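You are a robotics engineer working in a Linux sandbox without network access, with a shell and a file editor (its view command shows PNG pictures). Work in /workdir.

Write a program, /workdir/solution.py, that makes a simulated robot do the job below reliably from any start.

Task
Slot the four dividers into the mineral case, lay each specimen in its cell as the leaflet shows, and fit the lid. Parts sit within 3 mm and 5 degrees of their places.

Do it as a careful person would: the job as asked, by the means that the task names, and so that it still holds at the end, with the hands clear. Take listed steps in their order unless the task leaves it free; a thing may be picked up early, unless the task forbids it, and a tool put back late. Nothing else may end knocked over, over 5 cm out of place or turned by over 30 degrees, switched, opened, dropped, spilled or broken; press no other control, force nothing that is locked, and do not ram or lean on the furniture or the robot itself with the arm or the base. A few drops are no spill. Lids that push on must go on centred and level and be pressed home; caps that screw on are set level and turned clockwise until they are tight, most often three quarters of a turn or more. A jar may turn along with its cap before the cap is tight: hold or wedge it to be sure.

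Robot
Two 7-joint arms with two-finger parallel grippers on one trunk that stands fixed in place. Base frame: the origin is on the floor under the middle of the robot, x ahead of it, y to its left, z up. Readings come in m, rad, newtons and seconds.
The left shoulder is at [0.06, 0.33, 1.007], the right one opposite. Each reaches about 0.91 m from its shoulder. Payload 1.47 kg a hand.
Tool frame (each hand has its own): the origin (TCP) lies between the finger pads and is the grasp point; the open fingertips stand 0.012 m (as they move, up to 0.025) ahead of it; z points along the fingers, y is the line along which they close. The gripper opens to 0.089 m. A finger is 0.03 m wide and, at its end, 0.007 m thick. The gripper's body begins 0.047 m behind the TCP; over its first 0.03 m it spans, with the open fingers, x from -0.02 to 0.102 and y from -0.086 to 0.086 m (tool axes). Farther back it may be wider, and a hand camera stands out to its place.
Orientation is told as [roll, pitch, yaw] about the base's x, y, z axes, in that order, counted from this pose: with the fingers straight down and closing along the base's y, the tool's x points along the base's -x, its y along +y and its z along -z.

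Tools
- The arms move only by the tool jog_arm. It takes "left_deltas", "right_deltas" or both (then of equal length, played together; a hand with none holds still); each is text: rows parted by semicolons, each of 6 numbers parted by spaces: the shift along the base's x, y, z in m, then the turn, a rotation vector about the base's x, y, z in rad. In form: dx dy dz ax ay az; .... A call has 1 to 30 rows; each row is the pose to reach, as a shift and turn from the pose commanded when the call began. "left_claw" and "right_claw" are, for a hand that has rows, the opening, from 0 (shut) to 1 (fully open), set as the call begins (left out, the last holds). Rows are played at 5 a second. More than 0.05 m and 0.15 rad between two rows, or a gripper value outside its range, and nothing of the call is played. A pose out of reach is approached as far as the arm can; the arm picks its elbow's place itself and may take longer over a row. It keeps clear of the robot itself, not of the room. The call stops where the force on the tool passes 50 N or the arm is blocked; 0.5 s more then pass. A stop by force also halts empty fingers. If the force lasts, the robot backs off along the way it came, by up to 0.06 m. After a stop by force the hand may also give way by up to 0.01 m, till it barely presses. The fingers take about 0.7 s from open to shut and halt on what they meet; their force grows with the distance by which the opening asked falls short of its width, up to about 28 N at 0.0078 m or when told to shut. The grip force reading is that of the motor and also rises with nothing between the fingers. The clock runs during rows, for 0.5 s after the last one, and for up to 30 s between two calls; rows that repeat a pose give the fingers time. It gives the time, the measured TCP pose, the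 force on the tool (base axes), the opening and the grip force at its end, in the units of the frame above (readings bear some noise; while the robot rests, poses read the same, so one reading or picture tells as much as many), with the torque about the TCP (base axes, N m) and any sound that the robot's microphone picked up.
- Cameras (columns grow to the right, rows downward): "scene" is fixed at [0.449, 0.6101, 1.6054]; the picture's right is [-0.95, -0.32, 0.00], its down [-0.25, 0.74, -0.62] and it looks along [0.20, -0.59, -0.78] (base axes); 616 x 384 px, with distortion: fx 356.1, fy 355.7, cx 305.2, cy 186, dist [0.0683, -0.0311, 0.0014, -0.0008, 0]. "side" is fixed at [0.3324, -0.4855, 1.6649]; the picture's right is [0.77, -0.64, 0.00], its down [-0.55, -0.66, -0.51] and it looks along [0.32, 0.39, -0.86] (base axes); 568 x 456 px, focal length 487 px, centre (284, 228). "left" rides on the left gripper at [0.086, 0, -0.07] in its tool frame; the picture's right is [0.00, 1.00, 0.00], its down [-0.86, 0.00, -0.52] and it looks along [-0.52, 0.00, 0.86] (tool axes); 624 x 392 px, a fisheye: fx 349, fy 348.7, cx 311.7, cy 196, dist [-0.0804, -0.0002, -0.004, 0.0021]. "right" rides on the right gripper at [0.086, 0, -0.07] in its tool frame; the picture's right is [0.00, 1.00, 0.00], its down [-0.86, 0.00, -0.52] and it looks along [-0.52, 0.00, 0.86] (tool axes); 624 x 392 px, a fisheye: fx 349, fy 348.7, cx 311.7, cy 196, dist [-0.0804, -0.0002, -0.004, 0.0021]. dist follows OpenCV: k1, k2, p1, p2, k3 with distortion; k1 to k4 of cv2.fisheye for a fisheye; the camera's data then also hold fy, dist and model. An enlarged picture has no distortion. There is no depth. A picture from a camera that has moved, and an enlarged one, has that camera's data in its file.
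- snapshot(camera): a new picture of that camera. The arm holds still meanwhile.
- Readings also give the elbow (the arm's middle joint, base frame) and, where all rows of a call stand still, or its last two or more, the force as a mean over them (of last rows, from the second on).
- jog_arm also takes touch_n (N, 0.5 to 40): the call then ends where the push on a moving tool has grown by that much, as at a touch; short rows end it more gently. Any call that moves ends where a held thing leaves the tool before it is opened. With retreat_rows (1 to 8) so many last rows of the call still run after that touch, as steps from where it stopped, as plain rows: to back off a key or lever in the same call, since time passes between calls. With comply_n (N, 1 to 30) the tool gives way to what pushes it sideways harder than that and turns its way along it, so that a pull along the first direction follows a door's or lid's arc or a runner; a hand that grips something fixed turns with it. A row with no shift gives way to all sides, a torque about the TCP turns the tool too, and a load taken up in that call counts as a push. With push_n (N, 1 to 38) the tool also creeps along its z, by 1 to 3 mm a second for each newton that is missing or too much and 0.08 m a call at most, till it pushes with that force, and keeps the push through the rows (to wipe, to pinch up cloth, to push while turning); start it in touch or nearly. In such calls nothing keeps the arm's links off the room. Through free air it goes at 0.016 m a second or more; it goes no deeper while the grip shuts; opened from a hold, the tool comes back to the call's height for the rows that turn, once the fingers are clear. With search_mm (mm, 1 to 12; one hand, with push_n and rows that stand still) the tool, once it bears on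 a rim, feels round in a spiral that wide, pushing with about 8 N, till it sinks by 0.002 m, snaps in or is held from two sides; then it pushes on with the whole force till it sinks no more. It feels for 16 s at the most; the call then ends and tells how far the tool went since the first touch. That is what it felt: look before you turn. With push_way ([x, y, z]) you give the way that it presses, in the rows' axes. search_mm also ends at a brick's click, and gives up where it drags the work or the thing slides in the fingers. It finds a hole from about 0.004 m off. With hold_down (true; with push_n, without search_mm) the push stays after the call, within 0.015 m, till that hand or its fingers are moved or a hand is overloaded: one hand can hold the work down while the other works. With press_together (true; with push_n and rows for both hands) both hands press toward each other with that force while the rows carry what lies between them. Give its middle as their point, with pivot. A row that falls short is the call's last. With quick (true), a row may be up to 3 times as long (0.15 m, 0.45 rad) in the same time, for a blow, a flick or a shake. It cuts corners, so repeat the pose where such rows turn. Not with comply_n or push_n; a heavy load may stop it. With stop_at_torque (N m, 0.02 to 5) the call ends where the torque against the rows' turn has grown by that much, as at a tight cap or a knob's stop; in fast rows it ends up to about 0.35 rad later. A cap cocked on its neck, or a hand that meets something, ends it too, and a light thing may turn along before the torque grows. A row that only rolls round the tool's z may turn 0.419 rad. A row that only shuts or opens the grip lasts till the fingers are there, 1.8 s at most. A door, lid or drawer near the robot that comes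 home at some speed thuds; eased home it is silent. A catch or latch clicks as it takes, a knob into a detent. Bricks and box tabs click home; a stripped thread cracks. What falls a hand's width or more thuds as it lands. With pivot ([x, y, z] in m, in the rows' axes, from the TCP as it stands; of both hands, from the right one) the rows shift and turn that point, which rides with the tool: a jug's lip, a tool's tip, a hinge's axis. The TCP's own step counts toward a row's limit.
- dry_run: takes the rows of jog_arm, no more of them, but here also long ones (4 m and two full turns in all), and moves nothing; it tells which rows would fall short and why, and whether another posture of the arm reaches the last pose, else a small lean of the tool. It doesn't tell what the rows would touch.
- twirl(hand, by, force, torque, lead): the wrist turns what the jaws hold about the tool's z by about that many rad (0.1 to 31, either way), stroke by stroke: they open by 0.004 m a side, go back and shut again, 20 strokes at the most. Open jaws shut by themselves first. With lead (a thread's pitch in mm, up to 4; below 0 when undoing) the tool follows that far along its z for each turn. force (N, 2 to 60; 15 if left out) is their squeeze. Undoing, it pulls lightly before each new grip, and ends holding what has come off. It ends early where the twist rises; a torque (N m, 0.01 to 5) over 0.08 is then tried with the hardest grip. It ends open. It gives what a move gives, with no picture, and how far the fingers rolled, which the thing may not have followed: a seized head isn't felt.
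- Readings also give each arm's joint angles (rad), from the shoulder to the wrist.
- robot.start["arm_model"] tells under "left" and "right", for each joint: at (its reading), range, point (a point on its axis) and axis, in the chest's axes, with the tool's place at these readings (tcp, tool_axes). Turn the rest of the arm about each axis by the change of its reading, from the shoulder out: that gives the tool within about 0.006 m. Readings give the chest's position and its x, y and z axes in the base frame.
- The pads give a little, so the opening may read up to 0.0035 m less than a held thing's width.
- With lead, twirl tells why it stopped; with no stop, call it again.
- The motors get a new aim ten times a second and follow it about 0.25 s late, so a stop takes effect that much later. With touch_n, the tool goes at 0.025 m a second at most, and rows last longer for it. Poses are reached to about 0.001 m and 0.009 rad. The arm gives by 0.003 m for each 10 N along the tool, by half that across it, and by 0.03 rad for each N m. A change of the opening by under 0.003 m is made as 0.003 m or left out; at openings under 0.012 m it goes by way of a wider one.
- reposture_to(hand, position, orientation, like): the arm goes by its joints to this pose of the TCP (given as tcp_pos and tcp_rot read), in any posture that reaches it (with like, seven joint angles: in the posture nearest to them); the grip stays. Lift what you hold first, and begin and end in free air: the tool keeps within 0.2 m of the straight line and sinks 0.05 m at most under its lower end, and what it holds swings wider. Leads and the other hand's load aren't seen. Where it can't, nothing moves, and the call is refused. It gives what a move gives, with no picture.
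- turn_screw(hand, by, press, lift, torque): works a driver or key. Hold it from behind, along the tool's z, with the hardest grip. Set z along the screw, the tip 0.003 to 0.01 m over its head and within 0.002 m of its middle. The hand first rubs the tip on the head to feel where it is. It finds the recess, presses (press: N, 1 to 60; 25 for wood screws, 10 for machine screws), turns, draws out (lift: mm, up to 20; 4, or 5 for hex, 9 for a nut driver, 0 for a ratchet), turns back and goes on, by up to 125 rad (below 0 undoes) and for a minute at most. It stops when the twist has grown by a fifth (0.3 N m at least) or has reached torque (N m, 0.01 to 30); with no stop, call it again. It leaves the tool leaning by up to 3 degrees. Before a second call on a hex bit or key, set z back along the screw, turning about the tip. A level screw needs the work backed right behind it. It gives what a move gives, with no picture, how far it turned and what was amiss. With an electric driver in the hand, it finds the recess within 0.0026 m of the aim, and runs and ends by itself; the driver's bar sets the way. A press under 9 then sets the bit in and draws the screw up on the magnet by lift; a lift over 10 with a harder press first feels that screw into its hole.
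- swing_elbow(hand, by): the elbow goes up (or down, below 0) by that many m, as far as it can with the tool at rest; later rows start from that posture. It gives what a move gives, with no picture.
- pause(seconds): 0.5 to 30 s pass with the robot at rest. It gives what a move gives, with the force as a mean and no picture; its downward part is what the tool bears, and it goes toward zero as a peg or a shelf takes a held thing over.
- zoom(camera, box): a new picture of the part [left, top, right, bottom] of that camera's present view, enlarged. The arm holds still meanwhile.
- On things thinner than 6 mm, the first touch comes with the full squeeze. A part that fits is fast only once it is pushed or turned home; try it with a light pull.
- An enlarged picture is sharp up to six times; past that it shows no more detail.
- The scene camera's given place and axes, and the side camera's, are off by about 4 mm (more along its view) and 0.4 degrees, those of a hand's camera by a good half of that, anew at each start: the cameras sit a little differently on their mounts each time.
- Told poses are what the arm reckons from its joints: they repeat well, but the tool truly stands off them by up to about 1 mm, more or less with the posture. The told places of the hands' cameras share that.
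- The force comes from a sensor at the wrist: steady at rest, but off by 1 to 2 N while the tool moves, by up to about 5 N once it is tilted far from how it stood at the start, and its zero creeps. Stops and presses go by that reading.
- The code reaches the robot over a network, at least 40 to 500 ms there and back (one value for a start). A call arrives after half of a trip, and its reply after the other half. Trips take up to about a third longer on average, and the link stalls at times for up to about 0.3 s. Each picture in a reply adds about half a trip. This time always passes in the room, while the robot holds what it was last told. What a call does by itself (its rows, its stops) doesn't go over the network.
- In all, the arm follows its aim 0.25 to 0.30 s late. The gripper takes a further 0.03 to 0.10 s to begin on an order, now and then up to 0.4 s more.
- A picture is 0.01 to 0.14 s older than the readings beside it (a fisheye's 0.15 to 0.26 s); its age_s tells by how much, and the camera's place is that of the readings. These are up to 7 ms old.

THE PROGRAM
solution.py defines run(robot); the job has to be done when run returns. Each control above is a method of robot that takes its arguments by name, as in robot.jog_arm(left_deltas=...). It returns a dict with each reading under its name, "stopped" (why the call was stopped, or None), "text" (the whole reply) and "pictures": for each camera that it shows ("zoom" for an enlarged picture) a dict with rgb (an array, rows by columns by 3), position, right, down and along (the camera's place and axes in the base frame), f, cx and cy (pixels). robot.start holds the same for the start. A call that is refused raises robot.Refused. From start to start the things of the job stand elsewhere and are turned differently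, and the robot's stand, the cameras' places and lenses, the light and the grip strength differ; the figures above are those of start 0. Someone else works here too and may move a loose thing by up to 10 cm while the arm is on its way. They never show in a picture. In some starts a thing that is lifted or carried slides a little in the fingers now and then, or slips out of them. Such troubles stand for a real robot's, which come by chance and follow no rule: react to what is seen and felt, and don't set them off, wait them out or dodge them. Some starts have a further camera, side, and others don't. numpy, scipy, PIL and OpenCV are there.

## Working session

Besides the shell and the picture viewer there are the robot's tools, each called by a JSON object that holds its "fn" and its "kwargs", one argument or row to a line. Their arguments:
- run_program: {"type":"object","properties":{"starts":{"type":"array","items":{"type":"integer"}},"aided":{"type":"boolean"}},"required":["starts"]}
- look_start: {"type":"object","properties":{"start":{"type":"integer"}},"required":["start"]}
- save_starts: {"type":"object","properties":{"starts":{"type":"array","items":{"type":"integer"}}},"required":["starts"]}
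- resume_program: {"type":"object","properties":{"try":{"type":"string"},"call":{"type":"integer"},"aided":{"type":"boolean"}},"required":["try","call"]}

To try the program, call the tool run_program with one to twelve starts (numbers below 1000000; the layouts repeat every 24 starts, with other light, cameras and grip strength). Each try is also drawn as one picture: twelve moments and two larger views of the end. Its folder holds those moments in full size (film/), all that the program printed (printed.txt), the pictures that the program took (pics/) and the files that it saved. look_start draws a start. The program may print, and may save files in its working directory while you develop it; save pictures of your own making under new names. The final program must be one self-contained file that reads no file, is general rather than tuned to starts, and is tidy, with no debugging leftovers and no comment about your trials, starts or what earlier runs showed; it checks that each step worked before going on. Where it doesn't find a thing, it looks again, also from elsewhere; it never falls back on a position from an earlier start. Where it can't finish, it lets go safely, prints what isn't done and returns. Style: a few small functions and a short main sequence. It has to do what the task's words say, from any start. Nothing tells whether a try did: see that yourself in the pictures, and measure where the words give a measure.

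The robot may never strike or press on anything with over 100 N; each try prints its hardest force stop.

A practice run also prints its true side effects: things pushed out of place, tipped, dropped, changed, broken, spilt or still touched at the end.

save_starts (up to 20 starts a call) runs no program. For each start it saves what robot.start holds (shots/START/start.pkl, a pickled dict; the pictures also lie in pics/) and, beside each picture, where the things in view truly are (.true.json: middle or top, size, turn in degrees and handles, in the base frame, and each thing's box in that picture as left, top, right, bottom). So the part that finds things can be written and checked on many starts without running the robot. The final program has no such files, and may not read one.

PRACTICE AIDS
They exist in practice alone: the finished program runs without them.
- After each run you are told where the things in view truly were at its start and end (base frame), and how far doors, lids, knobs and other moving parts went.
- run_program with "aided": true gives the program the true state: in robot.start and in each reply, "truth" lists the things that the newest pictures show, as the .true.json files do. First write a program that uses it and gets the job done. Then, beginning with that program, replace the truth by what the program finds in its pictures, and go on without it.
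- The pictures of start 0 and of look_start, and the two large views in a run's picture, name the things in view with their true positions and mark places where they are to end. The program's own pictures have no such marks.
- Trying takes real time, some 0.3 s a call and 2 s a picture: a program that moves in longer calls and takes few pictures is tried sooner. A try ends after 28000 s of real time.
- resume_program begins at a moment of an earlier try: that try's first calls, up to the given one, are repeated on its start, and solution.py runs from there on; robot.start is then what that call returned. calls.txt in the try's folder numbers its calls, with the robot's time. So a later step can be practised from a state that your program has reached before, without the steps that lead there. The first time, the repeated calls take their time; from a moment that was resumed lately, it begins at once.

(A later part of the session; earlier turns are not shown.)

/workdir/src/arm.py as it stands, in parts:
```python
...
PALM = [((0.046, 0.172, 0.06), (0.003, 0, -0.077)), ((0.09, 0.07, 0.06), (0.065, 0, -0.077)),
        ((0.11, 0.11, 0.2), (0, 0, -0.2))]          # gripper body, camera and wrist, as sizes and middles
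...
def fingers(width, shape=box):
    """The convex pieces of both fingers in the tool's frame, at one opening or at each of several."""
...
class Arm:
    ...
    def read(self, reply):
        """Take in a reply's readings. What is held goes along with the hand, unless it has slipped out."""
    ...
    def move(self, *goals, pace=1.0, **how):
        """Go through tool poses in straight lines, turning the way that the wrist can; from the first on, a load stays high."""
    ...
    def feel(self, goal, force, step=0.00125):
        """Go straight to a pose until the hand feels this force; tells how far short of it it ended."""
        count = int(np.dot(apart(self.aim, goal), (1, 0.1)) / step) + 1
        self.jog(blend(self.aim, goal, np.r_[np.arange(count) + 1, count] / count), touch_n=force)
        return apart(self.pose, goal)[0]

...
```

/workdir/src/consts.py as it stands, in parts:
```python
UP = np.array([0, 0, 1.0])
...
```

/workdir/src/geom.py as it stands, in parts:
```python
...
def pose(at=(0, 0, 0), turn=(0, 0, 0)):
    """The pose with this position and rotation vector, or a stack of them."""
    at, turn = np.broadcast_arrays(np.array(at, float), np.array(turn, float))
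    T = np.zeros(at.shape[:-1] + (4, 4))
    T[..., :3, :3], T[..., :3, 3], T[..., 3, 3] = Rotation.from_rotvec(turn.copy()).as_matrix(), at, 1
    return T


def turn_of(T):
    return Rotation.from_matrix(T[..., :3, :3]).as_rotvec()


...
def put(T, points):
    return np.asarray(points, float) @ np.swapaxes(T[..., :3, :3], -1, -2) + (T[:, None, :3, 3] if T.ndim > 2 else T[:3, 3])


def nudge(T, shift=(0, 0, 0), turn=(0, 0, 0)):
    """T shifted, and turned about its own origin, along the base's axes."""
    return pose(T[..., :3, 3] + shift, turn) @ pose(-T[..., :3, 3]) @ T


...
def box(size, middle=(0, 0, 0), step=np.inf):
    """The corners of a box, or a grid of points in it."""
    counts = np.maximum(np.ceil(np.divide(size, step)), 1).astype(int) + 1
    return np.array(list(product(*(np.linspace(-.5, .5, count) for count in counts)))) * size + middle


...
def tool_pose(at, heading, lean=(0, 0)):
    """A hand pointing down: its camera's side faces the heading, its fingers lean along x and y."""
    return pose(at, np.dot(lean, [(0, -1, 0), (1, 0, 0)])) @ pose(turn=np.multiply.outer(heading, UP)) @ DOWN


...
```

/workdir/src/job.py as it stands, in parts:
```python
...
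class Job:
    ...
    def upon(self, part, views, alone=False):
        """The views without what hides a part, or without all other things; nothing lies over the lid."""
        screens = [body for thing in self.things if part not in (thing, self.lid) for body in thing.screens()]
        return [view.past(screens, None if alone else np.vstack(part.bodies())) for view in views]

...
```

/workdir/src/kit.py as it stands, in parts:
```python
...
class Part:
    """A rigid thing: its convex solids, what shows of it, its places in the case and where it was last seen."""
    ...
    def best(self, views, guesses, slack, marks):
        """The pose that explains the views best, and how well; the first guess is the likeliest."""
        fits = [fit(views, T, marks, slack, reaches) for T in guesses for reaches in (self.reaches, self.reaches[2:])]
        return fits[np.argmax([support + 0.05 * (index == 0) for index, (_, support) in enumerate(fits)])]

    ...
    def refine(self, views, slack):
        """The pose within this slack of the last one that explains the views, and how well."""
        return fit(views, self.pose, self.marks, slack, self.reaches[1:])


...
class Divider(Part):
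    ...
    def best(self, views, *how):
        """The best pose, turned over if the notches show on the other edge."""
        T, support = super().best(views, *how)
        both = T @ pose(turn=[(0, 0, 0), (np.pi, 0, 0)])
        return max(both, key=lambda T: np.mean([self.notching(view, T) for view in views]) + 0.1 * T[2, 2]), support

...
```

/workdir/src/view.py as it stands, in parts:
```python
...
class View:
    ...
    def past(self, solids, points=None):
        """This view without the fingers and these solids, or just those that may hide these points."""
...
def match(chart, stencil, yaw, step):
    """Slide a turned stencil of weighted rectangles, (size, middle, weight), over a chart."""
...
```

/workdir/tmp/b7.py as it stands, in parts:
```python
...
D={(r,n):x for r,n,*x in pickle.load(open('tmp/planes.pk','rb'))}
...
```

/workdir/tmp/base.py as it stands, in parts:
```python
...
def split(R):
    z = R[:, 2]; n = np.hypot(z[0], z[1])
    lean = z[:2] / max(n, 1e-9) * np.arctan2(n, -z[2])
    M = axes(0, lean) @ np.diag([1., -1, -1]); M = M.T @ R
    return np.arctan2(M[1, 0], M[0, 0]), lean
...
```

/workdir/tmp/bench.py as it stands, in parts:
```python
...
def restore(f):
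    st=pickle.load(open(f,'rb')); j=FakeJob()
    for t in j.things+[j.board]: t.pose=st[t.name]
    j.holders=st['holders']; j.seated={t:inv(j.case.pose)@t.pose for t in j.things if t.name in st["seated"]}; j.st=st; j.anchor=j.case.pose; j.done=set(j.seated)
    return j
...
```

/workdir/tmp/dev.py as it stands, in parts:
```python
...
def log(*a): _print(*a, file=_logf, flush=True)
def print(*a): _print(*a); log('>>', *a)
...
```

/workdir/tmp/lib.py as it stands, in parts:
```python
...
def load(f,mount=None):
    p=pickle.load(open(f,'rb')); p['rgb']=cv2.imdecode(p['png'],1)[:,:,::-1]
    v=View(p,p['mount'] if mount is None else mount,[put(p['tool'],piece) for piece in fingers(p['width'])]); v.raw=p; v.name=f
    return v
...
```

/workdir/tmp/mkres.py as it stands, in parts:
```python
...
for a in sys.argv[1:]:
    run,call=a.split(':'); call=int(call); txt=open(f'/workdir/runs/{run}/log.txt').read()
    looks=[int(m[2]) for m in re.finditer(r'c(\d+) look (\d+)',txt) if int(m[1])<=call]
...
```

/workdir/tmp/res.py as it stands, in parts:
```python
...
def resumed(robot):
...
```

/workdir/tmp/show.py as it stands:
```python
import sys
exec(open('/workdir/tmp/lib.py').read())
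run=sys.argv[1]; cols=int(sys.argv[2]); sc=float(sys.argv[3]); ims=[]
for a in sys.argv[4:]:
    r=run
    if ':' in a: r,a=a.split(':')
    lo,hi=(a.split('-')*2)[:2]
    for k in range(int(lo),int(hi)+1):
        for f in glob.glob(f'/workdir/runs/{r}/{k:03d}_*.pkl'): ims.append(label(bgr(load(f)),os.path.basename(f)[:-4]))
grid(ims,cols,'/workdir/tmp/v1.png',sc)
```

```bash
cd /workdir; cat src/view.py; cat tmp/fake.py; cat tmp/lib.py | head -60
```

```text
# ---------------------------------------------------------------- pictures

def camera_pose(picture):
    axes = Rotation.from_matrix(np.c_[picture["right"], picture["down"], picture["along"]])
    return pose(picture["position"], axes.as_rotvec())


def shade(colour):
    """Colours as two hue terms and a brightness, each in units of how much it varies with the light."""
    red, green, blue = np.moveaxis(np.log(np.add(colour, 12.0)), -1, 0)
    return np.stack([(red - green) / 0.1, (blue - green) / 0.1, (red + green + blue) / 0.8], -1)


def likeness(colour, light=1):
    """For each of the known colours, how likely it is that a pixel shows it; the specimens may also glare."""
    known, glossy = np.array(list(COLOURS.values())), np.isin(list(COLOURS), list(SPECIMENS))
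    chance = sum(weight * (1 + ((shade(colour)[..., None, :] - shade(lit)) ** 2).sum(-1) / 4) ** -4
                 for lit, weight in ((light * known, 1), (np.minimum(1.5 * known, 255), 0.4 * glossy)))
    return dict(zip(COLOURS, np.moveaxis(chance / chance.sum(-1, keepdims=True), -1, 0)))


def sample(image, pixels, beyond=0):
    """An image's values at a 2-d array of pixels."""
    return cv2.remap(image, np.float32(pixels), None, cv2.INTER_LINEAR, borderValue=beyond)


class View:
    """An undistorted picture with the pose of its camera and the fingers that stand in it."""

    def __init__(self, picture, mount, hand):
        self.camera, self.hand = camera_pose(picture) @ mount, hand
        self.f, self.centre = picture["f"], np.array([picture["cx"], picture["cy"]]) - 0.5
        self.rgb = cv2.GaussianBlur(picture["rgb"].astype(np.float32), (0, 0), 0.8)
        self.free = np.ones(self.rgb.shape[:2], np.uint8)

    def pixels(self, points):
        seen = (points - self.camera[:3, 3]) @ self.camera[:3, :3]
        return seen[..., :2] / np.maximum(seen[..., 2:], 1e-3) * self.f + self.centre

    def scale(self, point):
        """Pixels per metre at a point."""
        return self.f / norm(point - self.camera[:3, 3])

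    def past(self, solids, points=None):
        """This view without the fingers and these solids, or just those that may hide these points."""
        view = copy(self)
        view.free = self.free.copy()
        for corners in self.hand + solids:
            planes = faces(corners)
            if points is None or (np.vstack([points, self.camera[:3, 3]]) @ planes[:, :3].T + planes[:, 3]).min(0).max() < -0.003:
                hull = cv2.convexHull(self.pixels(corners).clip(-2e4, 2e4).astype(np.int32))
                cv2.fillConvexPoly(view.free, hull, 0)
                cv2.polylines(view.free, [hull], True, 0, int(0.003 * self.scale(corners.mean(0))) + 1)
        return view

    def colours(self, pixels):
        """The colours at a 2-d array of pixels, and which of them can be seen."""
        return sample(self.rgb, pixels), sample(self.free, pixels) > 0

    def line_gaps(self, point):
        """For each pixel, how far it is from a long straight edge, at the scale of things near a point."""
        blank, scale = np.ones_like(self.free), self.scale(point)
        for channel in (0, 2):
            lines = cv2.createLineSegmentDetector(quant=1.0).detect(np.uint8(80 * np.log(self.rgb[..., channel] + 12) - 195))[0]
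            cv2.polylines(blank, [np.int32(16 * ends) for ends in lines.reshape(-1, 2, 2) if norm(ends[0] - ends[1]) > 0.02 * scale], False, 0, shift=4)
        return cv2.distanceTransform(blank, cv2.DIST_L2, 3) / scale

    def tangents(self, pixels, normals):
        """The planes through the camera that touch an outline at these pixels: normals and offsets."""
        across = np.c_[normals, -((pixels - self.centre) * normals).sum(1) / self.f] @ self.camera[:3, :3].T
        across /= norm(across, axis=1, keepdims=True)
        return np.c_[across, across @ self.camera[:3, 3]]


def creases(corners, eye):
    """Both ends of the sharp edges that a convex body shows to the eye within its outline."""
    hull = ConvexHull(corners)
    front, normals, beside = hull.equations @ np.r_[eye, 1] > 0, hull.equations[:, :3], hull.neighbors
    sharp = (normals[:, None] * normals[beside]).sum(2) < 0.93
    face, corner = np.nonzero(sharp & front[:, None] & front[beside] & (beside > np.arange(len(front))[:, None]))
    return corners[hull.simplices[face[:, None], (corner[:, None] + (1, 2)) % 3]]


def outline(view, T, corners, creased):
    """Points along a convex body's outline in the picture, and its creases if asked: with pixels and normals."""
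    ring = corners[cv2.convexHull(np.float32(view.pixels(put(T, corners))), returnPoints=False)[:, 0]]
    lines = np.stack([ring, np.roll(ring, -1, 0)], 1)
    if creased:
        lines = np.r_[lines, creases(corners, put(inv(T), view.camera[:3, 3]))]
    sides = np.diff(view.pixels(put(T, lines)), axis=1)[:, 0]
    lengths = norm(sides, axis=1)
    counts = np.clip(1.5 * np.sqrt(lengths) - 2, 0, 40).astype(int)
    side = np.repeat(np.arange(len(lines)), counts)
    share = np.concatenate([(np.arange(n) + 1) / (n + 1) for n in counts])[:, None]
    points = lines[side, 0] * (1 - share) + lines[side, 1] * share
    return points, view.pixels(put(T, points)), sides[side, ::-1] * [1, -1] / lengths[side, None]


def edges(view, T, corners, tint, reach):
    """Search across a body's outline for where its tint ends; without a tint, for any edge, at its creases too.

    Gives the outline's points, the pixels found for them, the normals and how clear each edge is (below 0: hidden).
    """
    points, pixels, normals = outline(view, T, corners, tint is None)
    if not len(points):
        return points, pixels, normals, np.zeros(0)
    n, rows = int(np.clip(reach * view.scale(put(T, corners).mean(0)), 2, 60)) + 5, np.arange(len(points))
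    colour, seen = view.colours(pixels[:, None] + np.arange(-n, n + 1)[:, None] * normals[:, None])
    level = uniform_filter1d(np.log(colour + 12), 3, axis=1)
    change = level[:, :-8] - level[:, 8:]
    drop = np.clip(3 * norm(change, axis=2) if tint is None else change @ tint, 0, 1) * seen[:, :-8] * seen[:, 8:]
    steep = norm(colour[:, 3:-5] - colour[:, 5:-3], axis=2)
    at = (np.sqrt(steep) * drop)[:, 1:-1].argmax(1) + 1
    for _ in range(2):
        at = np.clip(at + np.argmax([steep[rows, at + i] for i in (-1, 0, 1)], 0) - 1, 1, 2 * n - 9)
    before, peak, after = (steep[rows, at + i] for i in (-1, 0, 1))
    fine = np.clip((after - before) / np.maximum(2 * (2 * peak - before - after), 1e-6), -1, 1)
    found = pixels + (at + fine + 4 - n)[:, None] * normals
    return points, found, normals, np.where(seen[:, n - 5:n + 6].all(1), drop[rows, at], -1)


def fit(views, T, marks, slack, reaches):
    """Move the pose T until the outlines of its marks, (corners, tint), lie on edges in the views.

    slack is how far T may be off, as shifts along and turns about its own axes; the cameras of all but
    the last view may be a little off too. Gives the pose and the share of outline that is borne out.
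    """
    start, slack = T, np.r_[slack, np.full(3 * len(views) - 3, 0.0005), 0, 0, 0]
    step, shifts = 0 * slack, np.zeros((len(views), 3))
    for reach in reaches:
        rows = []
        for index, view in enumerate(views):
            for corners, tint in marks(T, view.camera[:3, 3]) if callable(marks) else marks:
                points, found, normals, clear = edges(view, nudge(T, shifts[index]), corners, tint, reach)
                rows.append(np.c_[points, view.tangents(found, normals), clear, np.full(len(clear), index)])
        rows = np.vstack(rows)
        points, across, (offset, clear, index) = rows[:, :3], rows[:, 3:6], rows[:, 6:].T
        if (clear > 0).sum() < 12:
            return start, 0.0
        own = (np.eye(len(views))[index.astype(int), :, None] * across[:, None]).reshape(len(points), -1)
        for _ in range(4):
            miss = (put(T, points) * across).sum(1) + own @ shifts.ravel() - offset
            slope = np.c_[across @ start[:3, :3], np.cross(points, across @ T[:3, :3]), own] * slack
            weight = (clear > 0.3) * clear / (1 + (miss / (reach / 4)) ** 2) ** 2 / (reach / 2) ** 2
            step -= np.linalg.solve(slope.T * weight @ slope + np.eye(len(step)), slope.T @ (weight * miss) + step)
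            shift, turn, *shifts = (step * slack).reshape(-1, 3)
            T, shifts = start @ pose(shift, turn), np.array(shifts)
    return T, np.mean((abs(miss) < reach / 2) & (clear > 0.3)) / max(np.mean(clear >= 0), 0.4)


def ring(size, width, weight):
    """A stencil of four strips along the inside of a rectangle's sides."""
    return [(np.ptp(bar, axis=0)[:2], bar.mean(0)[:2], weight / 4) for bar in frame((*size, 0), width, 0)]


def match(chart, stencil, yaw, step):
    """Slide a turned stencil of weighted rectangles, (size, middle, weight), over a chart."""
    half = int(max(norm(np.abs(middle) + np.divide(size, 2)) for size, middle, _ in stencil) / step) + 1
    cells, kernel = np.dstack(np.mgrid[-half:half + 1, -half:half + 1]) * step @ pose(turn=yaw * UP)[:2, :2], 0
    for size, middle, weight in stencil:
        mask = np.clip((np.divide(size, 2) - abs(cells - middle)) / step + 0.5, 0, 1).prod(-1)
        kernel = kernel + weight * mask / mask.sum()
    return cv2.filter2D(np.float32(chart), -1, kernel, borderType=cv2.BORDER_REPLICATE)


class Chart:
    """Several views laid together as one map of the table's colours, seen from straight above."""
    step = 0.002
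    cells = np.stack(np.meshgrid(np.arange(0.44, 0.94, step), np.arange(-0.72, 0.66, step), [BOARD + 0.018],
                                 indexing="ij"), -1)[:, :, 0]

    def __init__(self, views):
        self.maps, total = dict.fromkeys(COLOURS, 0), 0
        for view in views:
            colour, seen = view.past([]).colours(view.pixels(self.cells))
            shown = colour[seen & (self.cells[..., 0] < 0.84)]
            board = np.median(shown[np.argsort(shown[:, 0] - shown[:, 2])[:len(shown) // 8]], axis=0)
            weight = seen / norm(self.cells - view.camera[:3, 3], axis=2) ** 16
            self.maps = {name: self.maps[name] + weight * like for name, like in likeness(colour, np.clip(board / COLOURS["board"], 0.7, 1.4)).items()}
            total = total + weight
        nearest = tuple(distance_transform_edt(total == 0, return_indices=True)[1])
        self.maps = {name: like[nearest] / total[nearest] for name, like in self.maps.items()}

    def under(self, solids):
        """Which cells lie under or close beside these solids."""
        mask = np.zeros(self.cells.shape[:2], np.uint8)
        for corners in solids:
            cv2.fillConvexPoly(mask, cv2.convexHull(np.int32((corners - self.cells[0, 0])[:, 1::-1] / self.step)), 1)
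        return cv2.dilate(mask, np.ones((7, 7)))

    def find(self, part, chance):
        """The pose at which all of a part's stencils match best, weighed by each cell's chance, or None."""
        chart = sum(self.maps[name] for name in part.colours)
        scores = chance * np.array([np.min([match(chart, stencil, yaw, self.step) for stencil in part.stencils], 0)
                                    for yaw in part.yaws])
        turn, row, column = np.unravel_index(scores.argmax(), scores.shape)
        if scores.max() > 0.05:
            return pose([*self.cells[row, column, :2], BOARD + part.height], part.yaws[turn] * UP)
        return None
exec(open('/workdir/tmp/bench.py').read())
def fake(run,n):
    f=[s for s in sorted(glob.glob(f'/workdir/runs/{run}/state_*.pk')) if int(s[-7:-3])<=n][-1] if n>0 else sorted(glob.glob(f'/workdir/runs/{run}/state_*.pk'))[n]
    j=restore(f); j.arms=[]; j.misses=0; j.case_known=True
    for side,sign in (('left',1),('right',-1)):
        a=Arm.__new__(Arm); a.side,a.sign,a.load,a.parked=side,sign,None,False; a.shoulder=np.array([0.06,0.33*sign,1.007]); j.arms.append(a)
    return j
def thing(j,name): return [t for t in j.things if t.name.startswith(name)][0]
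def blockers(j,part,T,w):
    pts=hand(T[None],w); out=[]
    for t in [j.board]+j.things:
        if t is not part and t.pose is not None:
            g=clearance(pts,t.bodies())[0]
            if g<0.003: out.append((t.name,round(float(g)*1e3,1)))
    g=clearance(pts,j.holders)[0]
    return out+([('holders',round(float(g)*1e3,1))] if g<0.003 else [])
import pickle,os,time,glob,sys
for f in ('head','consts','stones','geom','view','kit','arm'): exec(open(f'/workdir/src/{f}.py').read())
np.set_printoptions(suppress=True, linewidth=200, legacy='1.25')
def load(f,mount=None):
    p=pickle.load(open(f,'rb')); p['rgb']=cv2.imdecode(p['png'],1)[:,:,::-1]
    v=View(p,p['mount'] if mount is None else mount,[put(p['tool'],piece) for piece in fingers(p['width'])]); v.raw=p; v.name=f
    return v
def bgr(v): return np.ascontiguousarray(v.raw['rgb'][:,:,::-1])
def grid(ims,cols,out,scale=1):
    h=max(i.shape[0] for i in ims); w=max(i.shape[1] for i in ims); o=[]
    for i in ims:
        c=np.zeros((h,w,3),np.uint8); c[:i.shape[0],:i.shape[1]]=i; o.append(c)
    while len(o)%cols: o.append(np.zeros_like(o[0]))
    g=np.vstack([np.hstack(o[i:i+cols]) for i in range(0,len(o),cols)])
    cv2.imwrite(out,cv2.resize(g,None,fx=scale,fy=scale,interpolation=cv2.INTER_AREA if scale<=1 else cv2.INTER_CUBIC))
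def label(im,t,s=0.8): cv2.putText(im,t,(4,int(28*s)),0,s,(0,255,255),2 if s>.7 else 1,cv2.LINE_AA); return im
def overlay(v,T,bodies,reach=0.001,im=None,pts=True):
    if im is None:
        im=bgr(v); im[v.free==0]//=2
    for c,t in bodies:
        h=cv2.convexHull((v.pixels(put(T,c))*16).clip(-1e6,1e6).astype(np.int32))
        cv2.polylines(im,[h],True,(0,255,0),1,cv2.LINE_AA,4)
        if pts:
            _,f,n,cl=edges(v,T,c,t,reach)
            for q,k in zip(f,cl): cv2.circle(im,tuple((q*16).astype(int)),24,(0,0,255) if k>.3 else (255,0,255),-1,cv2.LINE_AA,4)
    return im
def kit():
    return [Board(),Case(),Lid(),Divider('long divider 1',.207,(.03,0),np.pi/2),Divider('long divider 2',.207,(-.03,0),np.pi/2),Divider('short divider 1',.183,(0,.034),0),Divider('short divider 2',.183,(0,-.034),0)]+[Specimen(n,c) for n,c in zip(SPECIMENS,Case.cells)]
```

```bash
cd /workdir; python3 tmp/show.py 032_start35 3 0.85 23 26 29 36 39 42
```

```text
(no output)
```

View /workdir/tmp/v1.png

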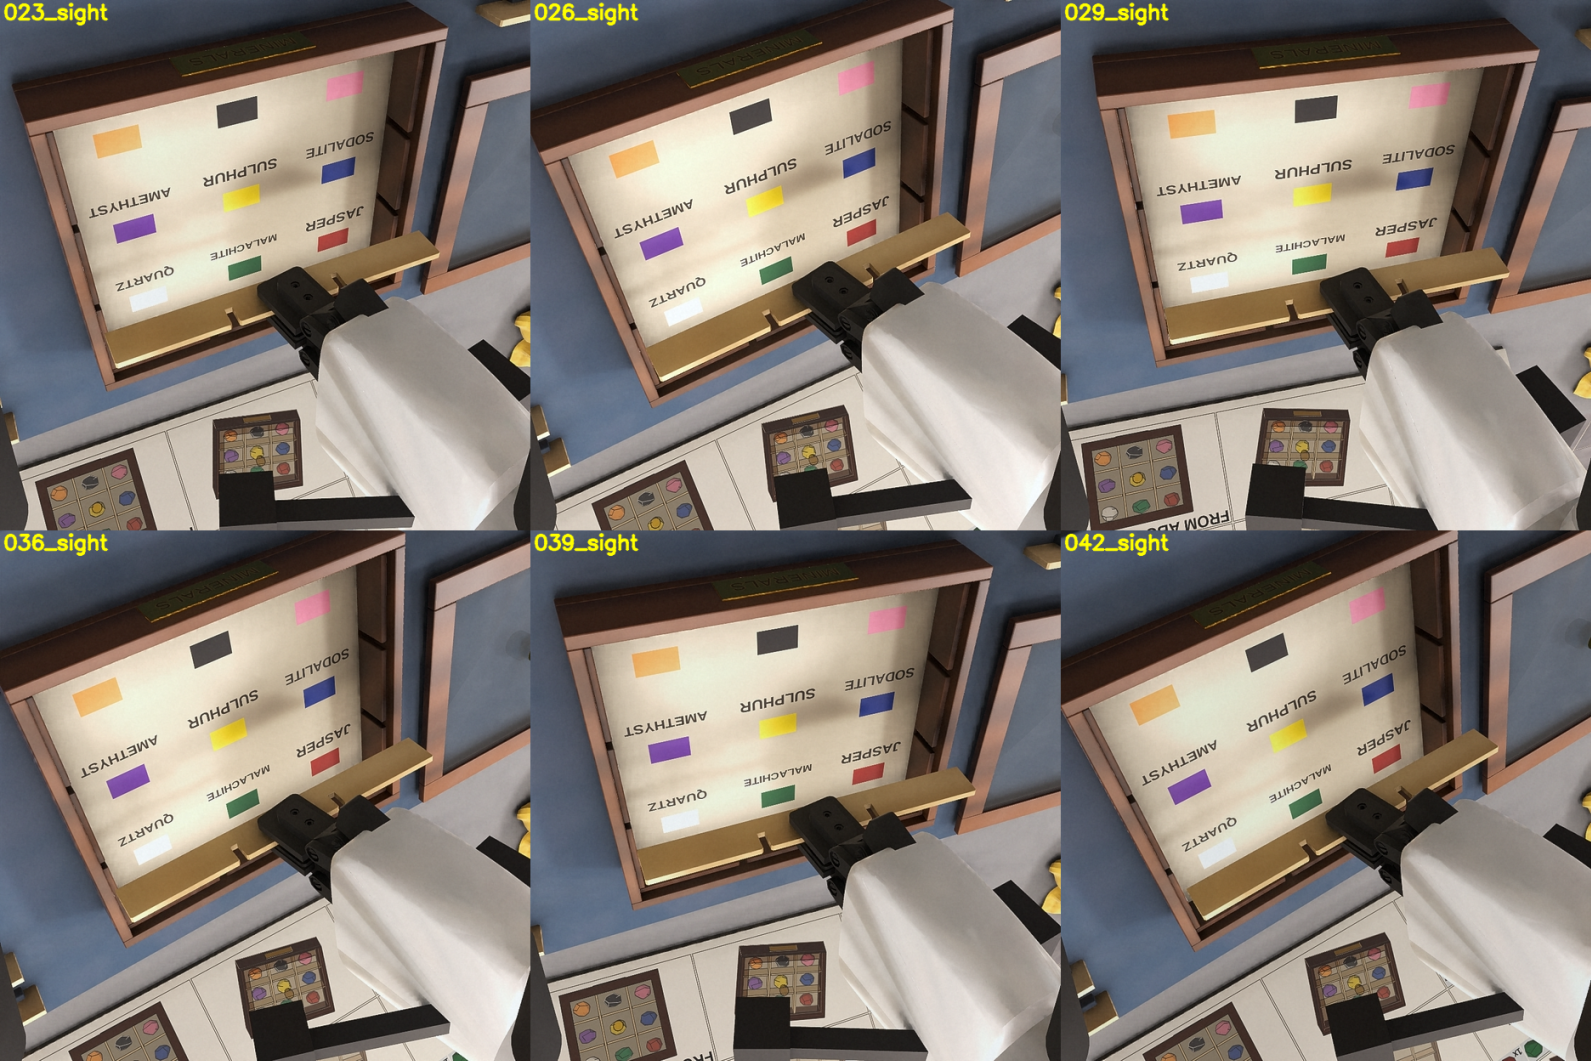

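```bash
cd /workdir; cat tmp/bench.py | head -50; cat dev.sh; cat src/../tmp/dev2.py 2>/dev/null || ls . tmp src
```

```text
exec(open('/workdir/tmp/lib.py').read()); exec(open('/workdir/src/job.py').read())
import re
class FakeJob(Job):
    def __init__(self):
        self.board, self.case, self.lid = Board(), Case(), Lid()
        self.dividers = [Divider("far long divider", 0.207, (0.03, 0), np.pi / 2), Divider("near long divider", 0.207, (-0.03, 0), np.pi / 2),
                         Divider("left short divider", 0.183, (0, 0.034), 0), Divider("right short divider", 0.183, (0, -0.034), 0)]
        self.specimens = [Specimen(name, self.case) for name in SPECIMENS]
        self.things = [self.case, self.lid, *self.dividers, *self.specimens]
def restore(f):
    st=pickle.load(open(f,'rb')); j=FakeJob()
    for t in j.things+[j.board]: t.pose=st[t.name]
    j.holders=st['holders']; j.seated={t:inv(j.case.pose)@t.pose for t in j.things if t.name in st["seated"]}; j.st=st; j.anchor=j.case.pose; j.done=set(j.seated)
    return j
def truths(t,part):
    t=t.get('things',[]) if isinstance(t,dict) else (t or [])
    key='mineral' if part.name=='case' else part.name.split(' ',1)[-1]
    return [x for x in t if key in x['name']]
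def cases(run,kind):
    """(job, part, views, truth) for every measure of that kind in a run"""
    files=sorted(glob.glob(f'/workdir/runs/{run}/*.pkl'),key=lambda f:int(os.path.basename(f).split('_')[0]))
    states=sorted(glob.glob(f'/workdir/runs/{run}/state_*.pk')); i=0
    while i<len(files):
        n,_,tag=os.path.basename(files[i])[:-4].partition('_')
        if not tag.startswith('meas_'): i+=1; continue
        group=files[i:i+3]; i+=3
        st=[s for s in states if int(s[-7:-3])>=int(n)+2]
        if not st: break
        end=int(st[0][-7:-3])
        if run>='015': i+=end-int(n)-2
        elif i<len(files) and files[i].split('/')[-1][4:]==files[i-1].split('/')[-1][4:] and int(n) not in (153,165): i+=1
        j=restore(st[0]); part=[t for t in j.things if t.name.replace(' ','')[:8]==tag[5:]][0]
        if not isinstance(part,kind): continue
        views=[load(f) for f in group]
        c=truths(views[-1].raw['truth'],part)
        tr=min(c,key=lambda x:norm(np.array(x['centre'])-part.pose[:3,3])) if c else None
        yield j,part,views,tr,int(n)
def fmt(T): return '%s yaw %.1f tilt %.1f' % ((T[:3, 3] * 1e3).round(1), np.degrees(yaw_of(T)), np.degrees(np.arccos(min(1, T[2, 2]))))
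#!/bin/bash
cd /workdir; ./build.sh src/{head,consts,stones,geom,view,kit,arm}.py tmp/dev.py src/job.py tmp/dev2.py "$@"

# ---- development scaffolding 2
def _fmt(T): return 'None' if T is None else '%s yaw %.1f tilt %.1f' % ((T[:3, 3] * 1e3).round(1), np.degrees(yaw_of(T)), np.degrees(np.arccos(min(1, T[2, 2]))))
def _true(part):
    t = LAST['truth']; t = t.get('things', []) if isinstance(t, dict) else t
    key = 'mineral' if part.name == 'case' else part.name.split(' ', 1)[-1]
    c = [x for x in t if key in x['name']]
    if not c or part.pose is None: return ''
    x = min(c, key=lambda x: norm(np.array(x['centre']) - part.pose[:3, 3]))
    return 'TRUE %s yaw %s tilt %s' % (x['centre'], x['yaw'] + 90, x.get('tilt'))
def _wrap(cls, name, after, tag=None):
    f = getattr(cls, name)
    def g(self, *a, **k):
        old = TAG[0]
        if tag: TAG[0] = tag + ('_' + a[0].name.replace(' ', '')[:8] if a and hasattr(a[0], 'name') else '')
        t0 = _time.process_time(); out = f(self, *a, **k); TAG[0] = old
        s = after(self, out, *a, **k)
        if s: log(s, '(%.0fs)' % (_time.process_time() - t0))
        return out
    setattr(cls, name, g)
def _off(job, part):
    D = min((inv(job.case.pose @ p) @ part.pose for p in part.places), key=lambda D: norm(turn_of(D)))
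    return 'off %s mm %s deg' % ((D[:3, 3] * 1e3).round(1), np.degrees(turn_of(D)).round(1))
def _dump(job):
    state = {t.name: t.pose for t in job.things + [job.board]}
    state.update(mounts=[a.mount for a in job.arms], holders=job.holders, seated=[t.name for t in job.done], looks=_count[0], truth=LAST['truth'])
    pickle.dump(state, open('state_%04d.pk' % _count[0], 'wb'))
_wrap(Part, 'best', lambda s, o, v, g, *k: '  best %s %s support %.2f d %s %s' % (s.name, _fmt(o[0]), o[1], ((o[0] - s.pose)[:3, 3] * 1e3).round(1), np.degrees(turn_of(o[0] @ inv(s.pose))).round(1)))
_wrap(Specimen, 'measure', lambda s, o, v, *k: '  fit %s %s support %.2f' % (s.name, _fmt(o[0]), o[1]))
_wrap(Part, 'refine', lambda s, o, v, k: '  refine %s %s support %.2f d %s %s' % (s.name, _fmt(o[0]), o[1], ((o[0] - s.pose)[:3, 3] * 1e3).round(1), np.degrees(turn_of(o[0] @ inv(s.pose))).round(1)))
_wrap(Job, 'survey', lambda s, o: 'SURVEY ' + '; '.join('%s %s' % (t.name, None if t.pose is None else t.pose[:2, 3].round(3)) for t in s.things), 'survey')
_wrap(Job, 'sweep', lambda s, o: 'SWEEP', 'sweep')
_wrap(Job, 'calibrate', lambda s, o, a: 'CALIB %s %s %s %s case %s' % (a.side, o, (a.mount[:3, 3] * 1e3).round(1), (turn_of(a.mount) * 1e3).round(1), _fmt(s.case.pose)), 'calib')
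_wrap(Job, 'measure', lambda s, o, p: (_dump(s), 'MEASURE %s %s %s %s %s' % (p.name, o, _fmt(p.pose), _true(p), _off(s, p) if hasattr(p, 'places') and s.inside(p.pose) else ''))[1], 'meas')
_wrap(Job, 'route', lambda s, o, p: 'ROUTE %s %s %s cost %.1f w %.1f+%.1f take %s hold %s' % (p.name, o.arm.side, 'seat' if s.inside(o.goal) else 'REST %s' % o.goal[:3, 3].round(3), o.cost, o.width * 1e3, (o.opening - o.width) * 1e3, attitude(p.pose @ o.take).round(2), attitude(o.goal @ o.hold).round(2)))
_wrap(Job, 'take', lambda s, o, p, m: 'TAKE %s %s width %.1f (%.1f)' % (p.name, o, m.arm.width * 1e3, m.width * 1e3), 'take')
_wrap(Job, 'sight', lambda s, o, a: (_dump(s), 'SIGHT %s %s %s %s' % (a.load.name, o, _fmt(a.load.pose), _true(a.load)) if a.load else 'SIGHT lost')[1], 'sight')
_wrap(Job, 'aim', lambda s, o, a, g: '  aim None' if o is None else '  aim off %s gap %.1f' % (((inv(g) @ o @ a.grip)[:3, 3] * 1e3).round(1), clearance(hand(o[None], a.width + a.load.release), s.solids(a.load))[0] * 1e3))
_wrap(Arm, 'feel', lambda s, o, g, f, *k: '  feel %.0fN left %.1f' % (f, o * 1e3))
_wrap(Job, 'rake', lambda s, o, p: 'RAKE %s %s' % (p.name, _fmt(p.pose)))
_wrap(Job, 'put_down', lambda s, o, *a: 'PUTDOWN')
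_wrap(Job, 'carry', lambda s, o, p, m: 'CARRY %s %s' % (p.name, _off(s, p)))
_wrap(Job, 'install', lambda s, o, p: (_dump(s), 'INSTALL %s %s call %d t %.0f' % (p.name, o, LAST['calls'], LAST['reply']['time_s']))[1])

_install = Job.install
_BUDGET = [260]
def _limited(self, part):
    self.limit = LAST['calls'] + _BUDGET[0]
    return _install(self, part)
Job.install = _limited
_locate = Job.locate
Job.locate = lambda self, part: LAST['calls'] < getattr(self, 'limit', 1e9) and _locate(self, part)

_DROPS = {}
_lay = Job.lay
def _drop(self, arm, goal):
    plan = _DROPS.get(arm.load.name)
    if not plan or not self.inside(goal): return _lay(self, arm, goal)
    where = plan.pop(0); end = self.aim(arm, goal); part = arm.load
    if end is None: return False
    if np.ndim(where): mid = nudge(arm.over(end), (put(self.case.pose, (*where, 0)) - (end @ arm.grip)[:3, 3]) * (1, 1, 0))
    else: mid = blend(arm.over(arm.aim), arm.over(end), where)
    way = (mid - arm.aim)[:3, 3] * (1, 1, 0)
    self.use(arm).move(arm.over(arm.aim), mid)
    log('DROP', part.name, where, _fmt(part.pose))
    arm.open_to(arm.width + 0.014)
    arm.move(nudge(mid, 0.025 * way / norm(way) + 0.002 * UP), width=0)
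    arm.open_to(0)
    return not arm.load
Job.lay = _drop
```

```bash
cd /workdir; cat > tmp/sb.py <<'E'
exec(open('/workdir/tmp/bench.py').read())
num=lambda s:np.array([float(x) for x in s.split()])
def sights(run):
    L=open(f'/workdir/runs/{run}/log.txt').read().split('\n'); last={}; n=None
    for i,l in enumerate(L):
        m=re.match(r' +c\d+ t\d+ ([lr]) \d+ \[(.*?)\] \[(.*?)\] err.* w (\S+)',l)
        if m: last[m.group(1)]=(num(m.group(2)),num(m.group(3)),float(m.group(4))); side=m.group(1)
        m=re.match(r' +c\d+ look (\d+)',l)
        if m: n=int(m.group(1))
        m=re.match(r'SIGHT (\w+ \w+ divider) True',l)
        b=re.match(r'  best .*support (\S+) d \[(.*?)\] \[(.*?)\]',L[i-1]) if m else None
        if b:
            f=f'/workdir/runs/{run}/state_{n:04d}.pk'
            if not os.path.exists(f): continue
            j=restore(f); part=[t for t in j.things if t.name==m.group(1)][0]
            holder=last['l' if side=='r' else 'r']
            if holder[2]>0.006: continue
            tool=tool_pose(holder[0],holder[1][0],holder[1][1:])
            old=part.pose; prior=nudge(old,-num(b.group(2))/1e3,-np.radians(num(b.group(3))))
            part.pose=prior
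            view=load(f'/workdir/runs/{run}/{n:03d}_sight.pkl')
            view=view.past([put(tool,p) for p in fingers(holder[2])+[box(*p) for p in PALM]],(prior[:3,3]-0.02*UP)[None])
            T,s=j.case.refine(j.upon(j.case,[view]),(0.003,0.003,0.003,0.002,0.002,0.004))
            if s>0.5: view.camera=j.case.pose@inv(T)@view.camera
            taps=[]
            for q in L[i+1:i+45]:
                if q.startswith(('SIGHT','CARRY','PUTDOWN')): break
                x=re.match(r'  feel 2N left (\S+)',q)
                if x: taps.append(round(float(x.group(1))))
            yield j,part,j.upon(part,[view]),tool,prior,old,n,taps
E
cat > tmp/sb1.py <<'E'
exec(open('/workdir/tmp/sb.py').read())
slides=np.array([pose(drop*UP,(0,tilt,0)) for drop in (0,0.003,0.006) for tilt in sorted(0.03*np.arange(-4,5),key=abs)])
for run in sys.argv[1:]:
    run=os.path.basename(run)
    for j,part,views,tool,prior,old,n,taps in sights(run):
        G=tool@slides@inv(tool)@prior; out=[]
        notch=[(box((0.0046,0.004,0.012),(c[0],0,np.sign(c[2])*0.006)),None) for c in part.notches]
        for marks in (part.marks,part.shading,part.marks+notch):
            T,s=Part.best(part,views,G,part.slide,marks); D=inv(prior)@T
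            out.append('%5.1f %5.1f %5.1f s%.2f'%(D[0,3]*1e3,D[2,3]*1e3,np.degrees(turn_of(D)[1]),s))
        print(run[4:],n,part.name[:6],'log %5.1f |'%((inv(prior)@old)[0,3]*1e3),' | '.join(out),taps[:4],flush=True)
E
python3 tmp/sb1.py runs/032_start3[5-9] runs/032_start4[12]
```

```text
start35 23 far lo log   2.0 |   1.9   0.4  -0.0 s0.94 |   0.2   0.4  -0.1 s0.95 |   0.1   0.4  -0.1 s0.82 [34, 35, 34, 34]
start35 26 far lo log   1.8 |   1.8  -1.3   0.1 s1.00 |  -2.1  -1.3   0.0 s0.95 |   1.8  -1.3   0.1 s0.79 [34, 34, 35, 34]
start35 29 far lo log   0.5 |   0.5  -0.7   0.2 s0.96 |  -4.0  -0.7   0.2 s0.89 |   0.7  -0.7   0.2 s0.79 [35, 35, 34, 34]
start35 36 far lo log   2.6 |   2.6   0.5   0.1 s0.92 |   0.7   0.4   0.1 s0.93 |   0.5   0.5   0.1 s0.84 [34, 35, 35, 35]
start35 39 far lo log   1.6 |   1.6  -0.9   0.2 s0.96 |  -2.5  -1.0   0.1 s0.93 |   1.6  -0.9   0.2 s0.76 [35, 35, 35, 35]
start35 42 far lo log  -4.1 |  -4.1  -0.8   0.3 s1.00 |  -4.0  -0.8   0.3 s0.96 |  -4.1  -0.8   0.3 s0.84 [4]
start35 54 near l log  -1.0 |  -0.4   0.9   0.1 s0.85 |  -0.4   0.8   0.1 s0.77 |  -0.4   0.9   0.1 s0.76 [34, 34, 33, 25]
start35 66 left s log  -1.1 |  -1.2   0.3  -0.4 s0.93 |  -1.3   0.3  -0.4 s0.77 |  -1.1   0.3  -0.4 s0.84 [24]
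start35 82 right  log   0.3 |   0.2  -0.2  -0.0 s0.94 |   0.3  -0.2  -0.0 s0.85 |  -0.0  -0.1  -0.0 s0.84 [32, 4]
start36 23 far lo log   0.2 |   0.2   0.5  -0.0 s0.92 |   0.1   0.6  -0.0 s0.74 |   0.2   0.5  -0.0 s0.82 [3]
start36 35 near l log  -0.7 |  -0.8   0.8   0.3 s0.87 |  -0.7   0.7   0.2 s0.58 |  -0.8   0.7   0.1 s0.81 [3]
start36 47 left s log   0.3 |   0.4   0.7  -0.0 s0.93 |   0.4   0.7  -0.0 s0.54 |   0.4   0.7  -0.0 s0.78 [3]
start36 59 right  log   1.5 |   1.5   0.2  -0.1 s0.84 |   1.5   0.2  -0.2 s0.59 |   1.6   0.2  -0.1 s0.77 [4]
start37 23 far lo log   0.6 |   0.6   0.8   0.1 s0.88 |   0.6   0.8   0.1 s0.62 |   0.6   0.8   0.1 s0.81 [3]
start37 35 near l log  -0.4 |  -0.4   0.6   0.2 s0.95 |  -0.5   0.6   0.2 s0.65 |  -0.4   0.6   0.2 s0.86 [3]
start37 47 left s log  -1.5 |  -1.5  -0.5  -1.0 s0.74 |  -2.1  -0.5  -1.0 s0.53 |  -1.8  -0.5  -1.0 s0.80 [3]
start37 59 right  log   0.5 |   0.4   0.9  -0.1 s0.77 |   1.0   0.8  -0.1 s0.58 |   0.4   0.9  -0.1 s0.73 [3]
start38 23 far lo log   0.3 |   0.3   1.4  -0.0 s0.78 |   7.6   1.4  -0.0 s0.57 |   0.3   1.3  -0.0 s0.74 [3]
start38 35 near l log   0.0 |   0.0   0.6  -0.1 s0.82 |  -0.5   3.7  -0.3 s0.52 |   0.0   0.7   0.0 s0.70 [32, 32, 2]
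start38 47 left s log  -1.8 |  -1.7  -0.8  -0.8 s0.79 |  -2.7  -0.8  -0.8 s0.38 |  -2.0  -0.8  -0.8 s0.73 [13]
start38 59 right  log  -0.3 |  -0.3   0.3  -0.3 s0.91 |  -0.2   0.2  -0.3 s0.45 |  -0.3   0.3  -0.3 s0.85 [3]
start39 23 far lo log   0.7 |   0.7   1.9   0.1 s0.94 |   0.6   1.9   0.1 s0.87 |   0.6   1.9   0.1 s0.79 [3]
start39 35 near l log  -0.5 |  -0.5   0.3  -0.4 s0.83 |  -0.6   0.3  -0.4 s0.72 |  -0.5   0.2  -0.3 s0.78 [11]
start39 47 left s log   1.0 |   1.5   0.3   0.3 s0.71 |   1.5   0.3   0.3 s0.60 |   0.8   0.3   0.3 s0.64 [3]
start39 59 right  log  -0.3 |  -0.0  -3.4   0.4 s0.88 |   0.1  -3.5   0.4 s0.72 |  -0.1  -3.4   0.4 s0.77 [3]
start41 23 far lo log   0.2 |   0.2   0.2   0.1 s0.98 |   0.2   0.1   0.1 s0.91 |   0.2   0.2   0.1 s0.84 [13]
start41 35 near l log  -0.5 |  -0.5   0.1   0.0 s0.79 |  -1.3   0.0  -0.0 s0.64 |  -0.6   0.1   0.0 s0.76 [3]
start41 47 left s log   1.3 |   1.2  -0.4   0.0 s0.78 |   1.2  -0.4  -0.0 s0.63 |   1.3  -0.4   0.0 s0.70 [32, 32, 31, 32]
start41 59 right  log  -0.7 |  -0.9   0.1  -0.9 s0.84 |  -0.8   0.0  -1.0 s0.66 |  -1.1   0.0  -0.9 s0.76 [3]
start42 23 far lo log  -0.0 |   0.0   0.5   0.1 s0.98 |   0.1   0.5   0.1 s0.95 |  -0.0   0.5   0.1 s0.80 [3]
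start42 35 near l log  -1.1 |  -1.5   1.3  -0.3 s0.89 |  -1.6   1.3  -0.3 s0.61 |  -1.4   1.3  -0.3 s0.80 [26, 27, 26, 27]
start42 47 left s log  -1.5 |  -1.6   0.1  -0.1 s0.95 |  -1.6   0.1  -0.1 s0.83 |  -1.6   0.1  -0.1 s0.84 [4]
start42 59 right  log   0.6 |   0.6   0.1   0.3 s0.88 |   0.6   0.1   0.3 s0.76 |   0.6   0.1   0.3 s0.82 [3]
```

```bash
cd /workdir; cat tmp/dev.py; cat tmp/mkres.py; cat tmp/x1.py; sed -n '48,66p' runs/032_start35/calls.txt | cut -c1-200
```

```text
# ---- development scaffolding
import pickle, time as _time
np.set_printoptions(suppress=True, linewidth=200)
_logf = open('log.txt', 'w'); _print = print
def log(*a): _print(*a, file=_logf, flush=True)
def print(*a): _print(*a); log('>>', *a)
TAG = ['v']; _count = [0]; LAST = {'calls': 0, 'truth': {}}
def _truth(reply):
    LAST['calls'] += 1
    if 'truth' in reply: LAST['truth'] = reply['truth']
_read = Arm.read
def _r(self, reply):
    LAST['reply'] = reply; self.reply = reply
    if reply is not self.robot.start: _truth(reply)
    return _read(self, reply)
Arm.read = _r
def _z(self, frame):
    self.zreply = self.robot.zoom(camera=self.side, box=frame)
    _truth(self.zreply)
    return self.zreply['pictures']['zoom']
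Arm.zoom = _z
_look = Arm.look
def _l(self, point=None, span=None):
    v = _look(self, point, span); log('   c%d look' % LAST['calls'], _count[0] + 1, TAG[0])
    p = dict(self.zreply['pictures']['zoom']); rgb = p.pop('rgb')
    p.update(png=cv2.imencode('.png', rgb[:, :, ::-1])[1], tool=self.pose, width=self.width, mount=self.mount, side=self.side, tag=TAG[0], point=np.array(point), truth=self.zreply.get('truth'))
    _count[0] += 1; v.name = '%03d_%s' % (_count[0], TAG[0])
    pickle.dump(p, open(v.name + '.pkl', 'wb'))
    return v
Arm.look = _l
_jog = Arm.jog
def _j(self, poses, width=None, **how):
    out = _jog(self, poses, width, **how); r = self.reply; T = poses[-1]
    extra = [l[:160] for l in r["text"].split("\n") if not l.startswith(("left_", "right_", "chest", "time_s", "truth")) and "allow a turn" not in l]
    log('   c%d t%.0f' % (LAST['calls'], r['time_s']), self.side[0], len(poses), T[:3, 3].round(4), attitude(T).round(2), 'err', ((self.pose - T)[:3, 3] * 1e3).round(1), (turn_of(self.pose @ inv(T)) * 1e3).round(0), 'F', r[self.side + '_ft_force'], 'w', self.width, r[self.side + '_grasp_force'], 'q', np.round(r[self.side + '_joint angles'], 1), {k: v for k, v in how.items()} or '', '' if out else 'SHORT', extra or '')
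    return out
Arm.jog = _j
"""mkres.py RUN:CALL ...: writes tmp/res.py with the job states of those runs at those calls"""
import sys,re,glob,pickle,base64
S={}
for a in sys.argv[1:]:
    run,call=a.split(':'); call=int(call); txt=open(f'/workdir/runs/{run}/log.txt').read()
    looks=[int(m[2]) for m in re.finditer(r'c(\d+) look (\d+)',txt) if int(m[1])<=call]
    f=[s for s in sorted(glob.glob(f'/workdir/runs/{run}/state_*.pk')) if int(s[-7:-3])<=max(looks)][-1]
    st=pickle.load(open(f,'rb')); st.pop('truth')
    t=[float(m[2]) for m in re.finditer(r'c(\d+) t(\d+) ',txt) if int(m[1])<=call][-1]
    print(f,t,st['seated']); S[t]=st
open('/workdir/tmp/res.py','w').write('''
import base64
_STATES = pickle.loads(base64.b64decode(%r))
class _Robot:
    def __init__(self, robot):
        self._r = robot; self.start = dict(robot.start)
        for k, v in robot.pause(seconds=0.5).items(): self.start[k] = v
        self.start['pictures'] = {s: robot.snapshot(camera=s)['pictures'][s] for s in ('left', 'right')}
    def __getattr__(self, k): return getattr(self._r, k)
def resumed(robot):
    job = Job(_Robot(robot)); _STATE = _STATES[min(_STATES, key=lambda t: abs(t - job.arms[0].robot.start['time_s']))]
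    for t in job.things + [job.board]: t.pose = _STATE[t.name]
    for a, m in zip(job.arms, _STATE['mounts']): a.mount = m
    job.holders = _STATE['holders'][:8]; job.case_known = True; job.anchor = job.case.pose
    for t in job.things:
        if t.name in _STATE['seated']: job.seat(t)
    return job
'''%base64.b64encode(pickle.dumps(S)))

_BUDGET[0] = 330
def run(robot):
    job = resumed(robot)
    part = next(t for t in job.dividers + job.specimens + [job.lid] if t not in job.done)
    print(part.name, job.install(part))
    job.finish()
48 149.6 s zoom
49 162.6 s jog_arm
50 162.7 s zoom
51 163.8 s jog_arm
52 167.4 s jog_arm
53 168.8 s jog_arm
54 172.8 s jog_arm
55 172.9 s zoom
56 173.0 s zoom
57 180.0 s jog_arm
58 186.0 s jog_arm
59 186.1 s zoom
60 188.1 s jog_arm
61 189.8 s jog_arm
62 190.8 s jog_arm
63 192.3 s jog_arm
64 193.3 s jog_arm
65 194.9 s jog_arm
66 195.9 s jog_arm
```

```bash
cd /workdir; sed -i "s/'F', r\[self.side + '_ft_force'\], 'w'/'F', r[self.side + '_ft_force'], 'w'/; s/'' if out else 'SHORT', extra or '')/'M', r[self.side + '_ft_torque'], '' if out else 'SHORT', extra or '')/" tmp/dev.py; python3 tmp/mkres.py 032_start35:59; cat > tmp/x5.py <<'E'

def run(robot):
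    job = resumed(robot); arm = job.arms[0]; home = arm.pose.copy()
    base = nudge(home, -0.012 * UP)
    for dx, dy in [(0, 6), (0, 4), (0, 3), (0, 2), (0, 1), (0, 0), (0, -1), (0, -2), (0, -3), (0, -4), (0, -6), (1, 0), (2, 0), (3, 0), (4, 0), (-1, 0), (-2, 0), (-3, 0), (-4, 0), (0, 0)]:
        T = nudge(base, (dx / 1e3, dy / 1e3, 0))
        arm.move(T); f0, m0 = np.array(arm.reply['left_ft_force']), np.array(arm.reply['left_ft_torque'])
        left = arm.feel(nudge(T, -0.022 * UP), 2.0)
        f1, m1 = np.array(arm.reply['left_ft_force']), np.array(arm.reply['left_ft_torque'])
        log('TAP', dx, dy, 'sunk %.1f' % (22 - left * 1e3), 'dF', (f1 - f0).round(2), 'dM', (m1 - m0).round(3), 'm0', m0)
        arm.move(T)
E
./dev.sh tmp/res.py tmp/x5.py
```

```text
/workdir/runs/032_start35/state_0023.pk 186.0 []
```

{"fn": "resume_program", "kwargs": {
  "try": "032_start35",
  "call": 59
}}

```text
start 35: the program ran to its end; ended at 280 s after 63 calls; force stops 0; side effects: minerals long1 is still touched; picture: runs/033_start35/film.png
truly, at the start (base frame, m): mineral case middle [0.674, 0.055, 0.767], turned -90.0 degrees; long divider middle [0.55, 0.32, 0.76], turned -90.0 degrees; short divider middle [0.77, -0.21, 0.76], turned -90.0 degrees; long divider middle [0.59, 0.32, 0.76], turned -90.0 degrees; short divider middle [0.81, -0.21, 0.76], turned -90.0 degrees; jasper specimen middle [0.638, -0.244, 0.759], turned 27.0 degrees; malachite specimen middle [0.564, -0.135, 0.759], turned -63.0 degrees; quartz specimen middle [0.723, -0.348, 0.754], turned 153.0 degrees; sodalite specimen middle [0.701, -0.283, 0.759], turned -113.0 degrees; sulphur specimen middle [0.564, -0.195, 0.759], turned -106.0 degrees; amethyst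 specimen middle [0.581, -0.35, 0.753], turned -154.0 degrees; rhodonite specimen middle [0.578, -0.255, 0.759], turned 67.0 degrees; obsidian specimen middle [0.731, -0.171, 0.759], turned -29.0 degrees; calcite specimen middle [0.725, -0.226, 0.759], turned 177.0 degrees; glazed case lid middle [0.73, 0.325, 0.764], turned -90.0 degrees
truly, at the end (base frame, m): mineral case middle [0.673, 0.055, 0.767], turned -90.0 degrees; long divider middle [0.704, 0.055, 0.803], turned -90.0 degrees; short divider middle [0.77, -0.21, 0.76], turned -90.0 degrees; long divider middle [0.59, 0.32, 0.76], turned -90.0 degrees; short divider middle [0.81, -0.21, 0.76], turned -90.0 degrees; jasper specimen middle [0.638, -0.244, 0.759], turned 27.0 degrees; malachite specimen middle [0.564, -0.135, 0.759], turned -63.0 degrees; quartz specimen middle [0.723, -0.348, 0.754], turned 153.0 degrees; sodalite specimen middle [0.701, -0.283, 0.759], turned -113.0 degrees; sulphur specimen middle [0.564, -0.195, 0.759], turned -106.0 degrees; amethyst specimen middle [0.581, -0.35, 0.753], turned -154.0 degrees; rhodonite specimen middle [0.578, -0.255, 0.759], turned 67.0 degrees; obsidian specimen middle [0.731, -0.171, 0.759], turned -29.0 degrees; calcite specimen middle [0.725, -0.226, 0.759], turned 177.0 degrees; glazed case lid middle [0.73, 0.325, 0.764], turned -90.0 degrees; blue craft board middle [0.685, 0.055, 0.748], turned -90.0 degrees
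```

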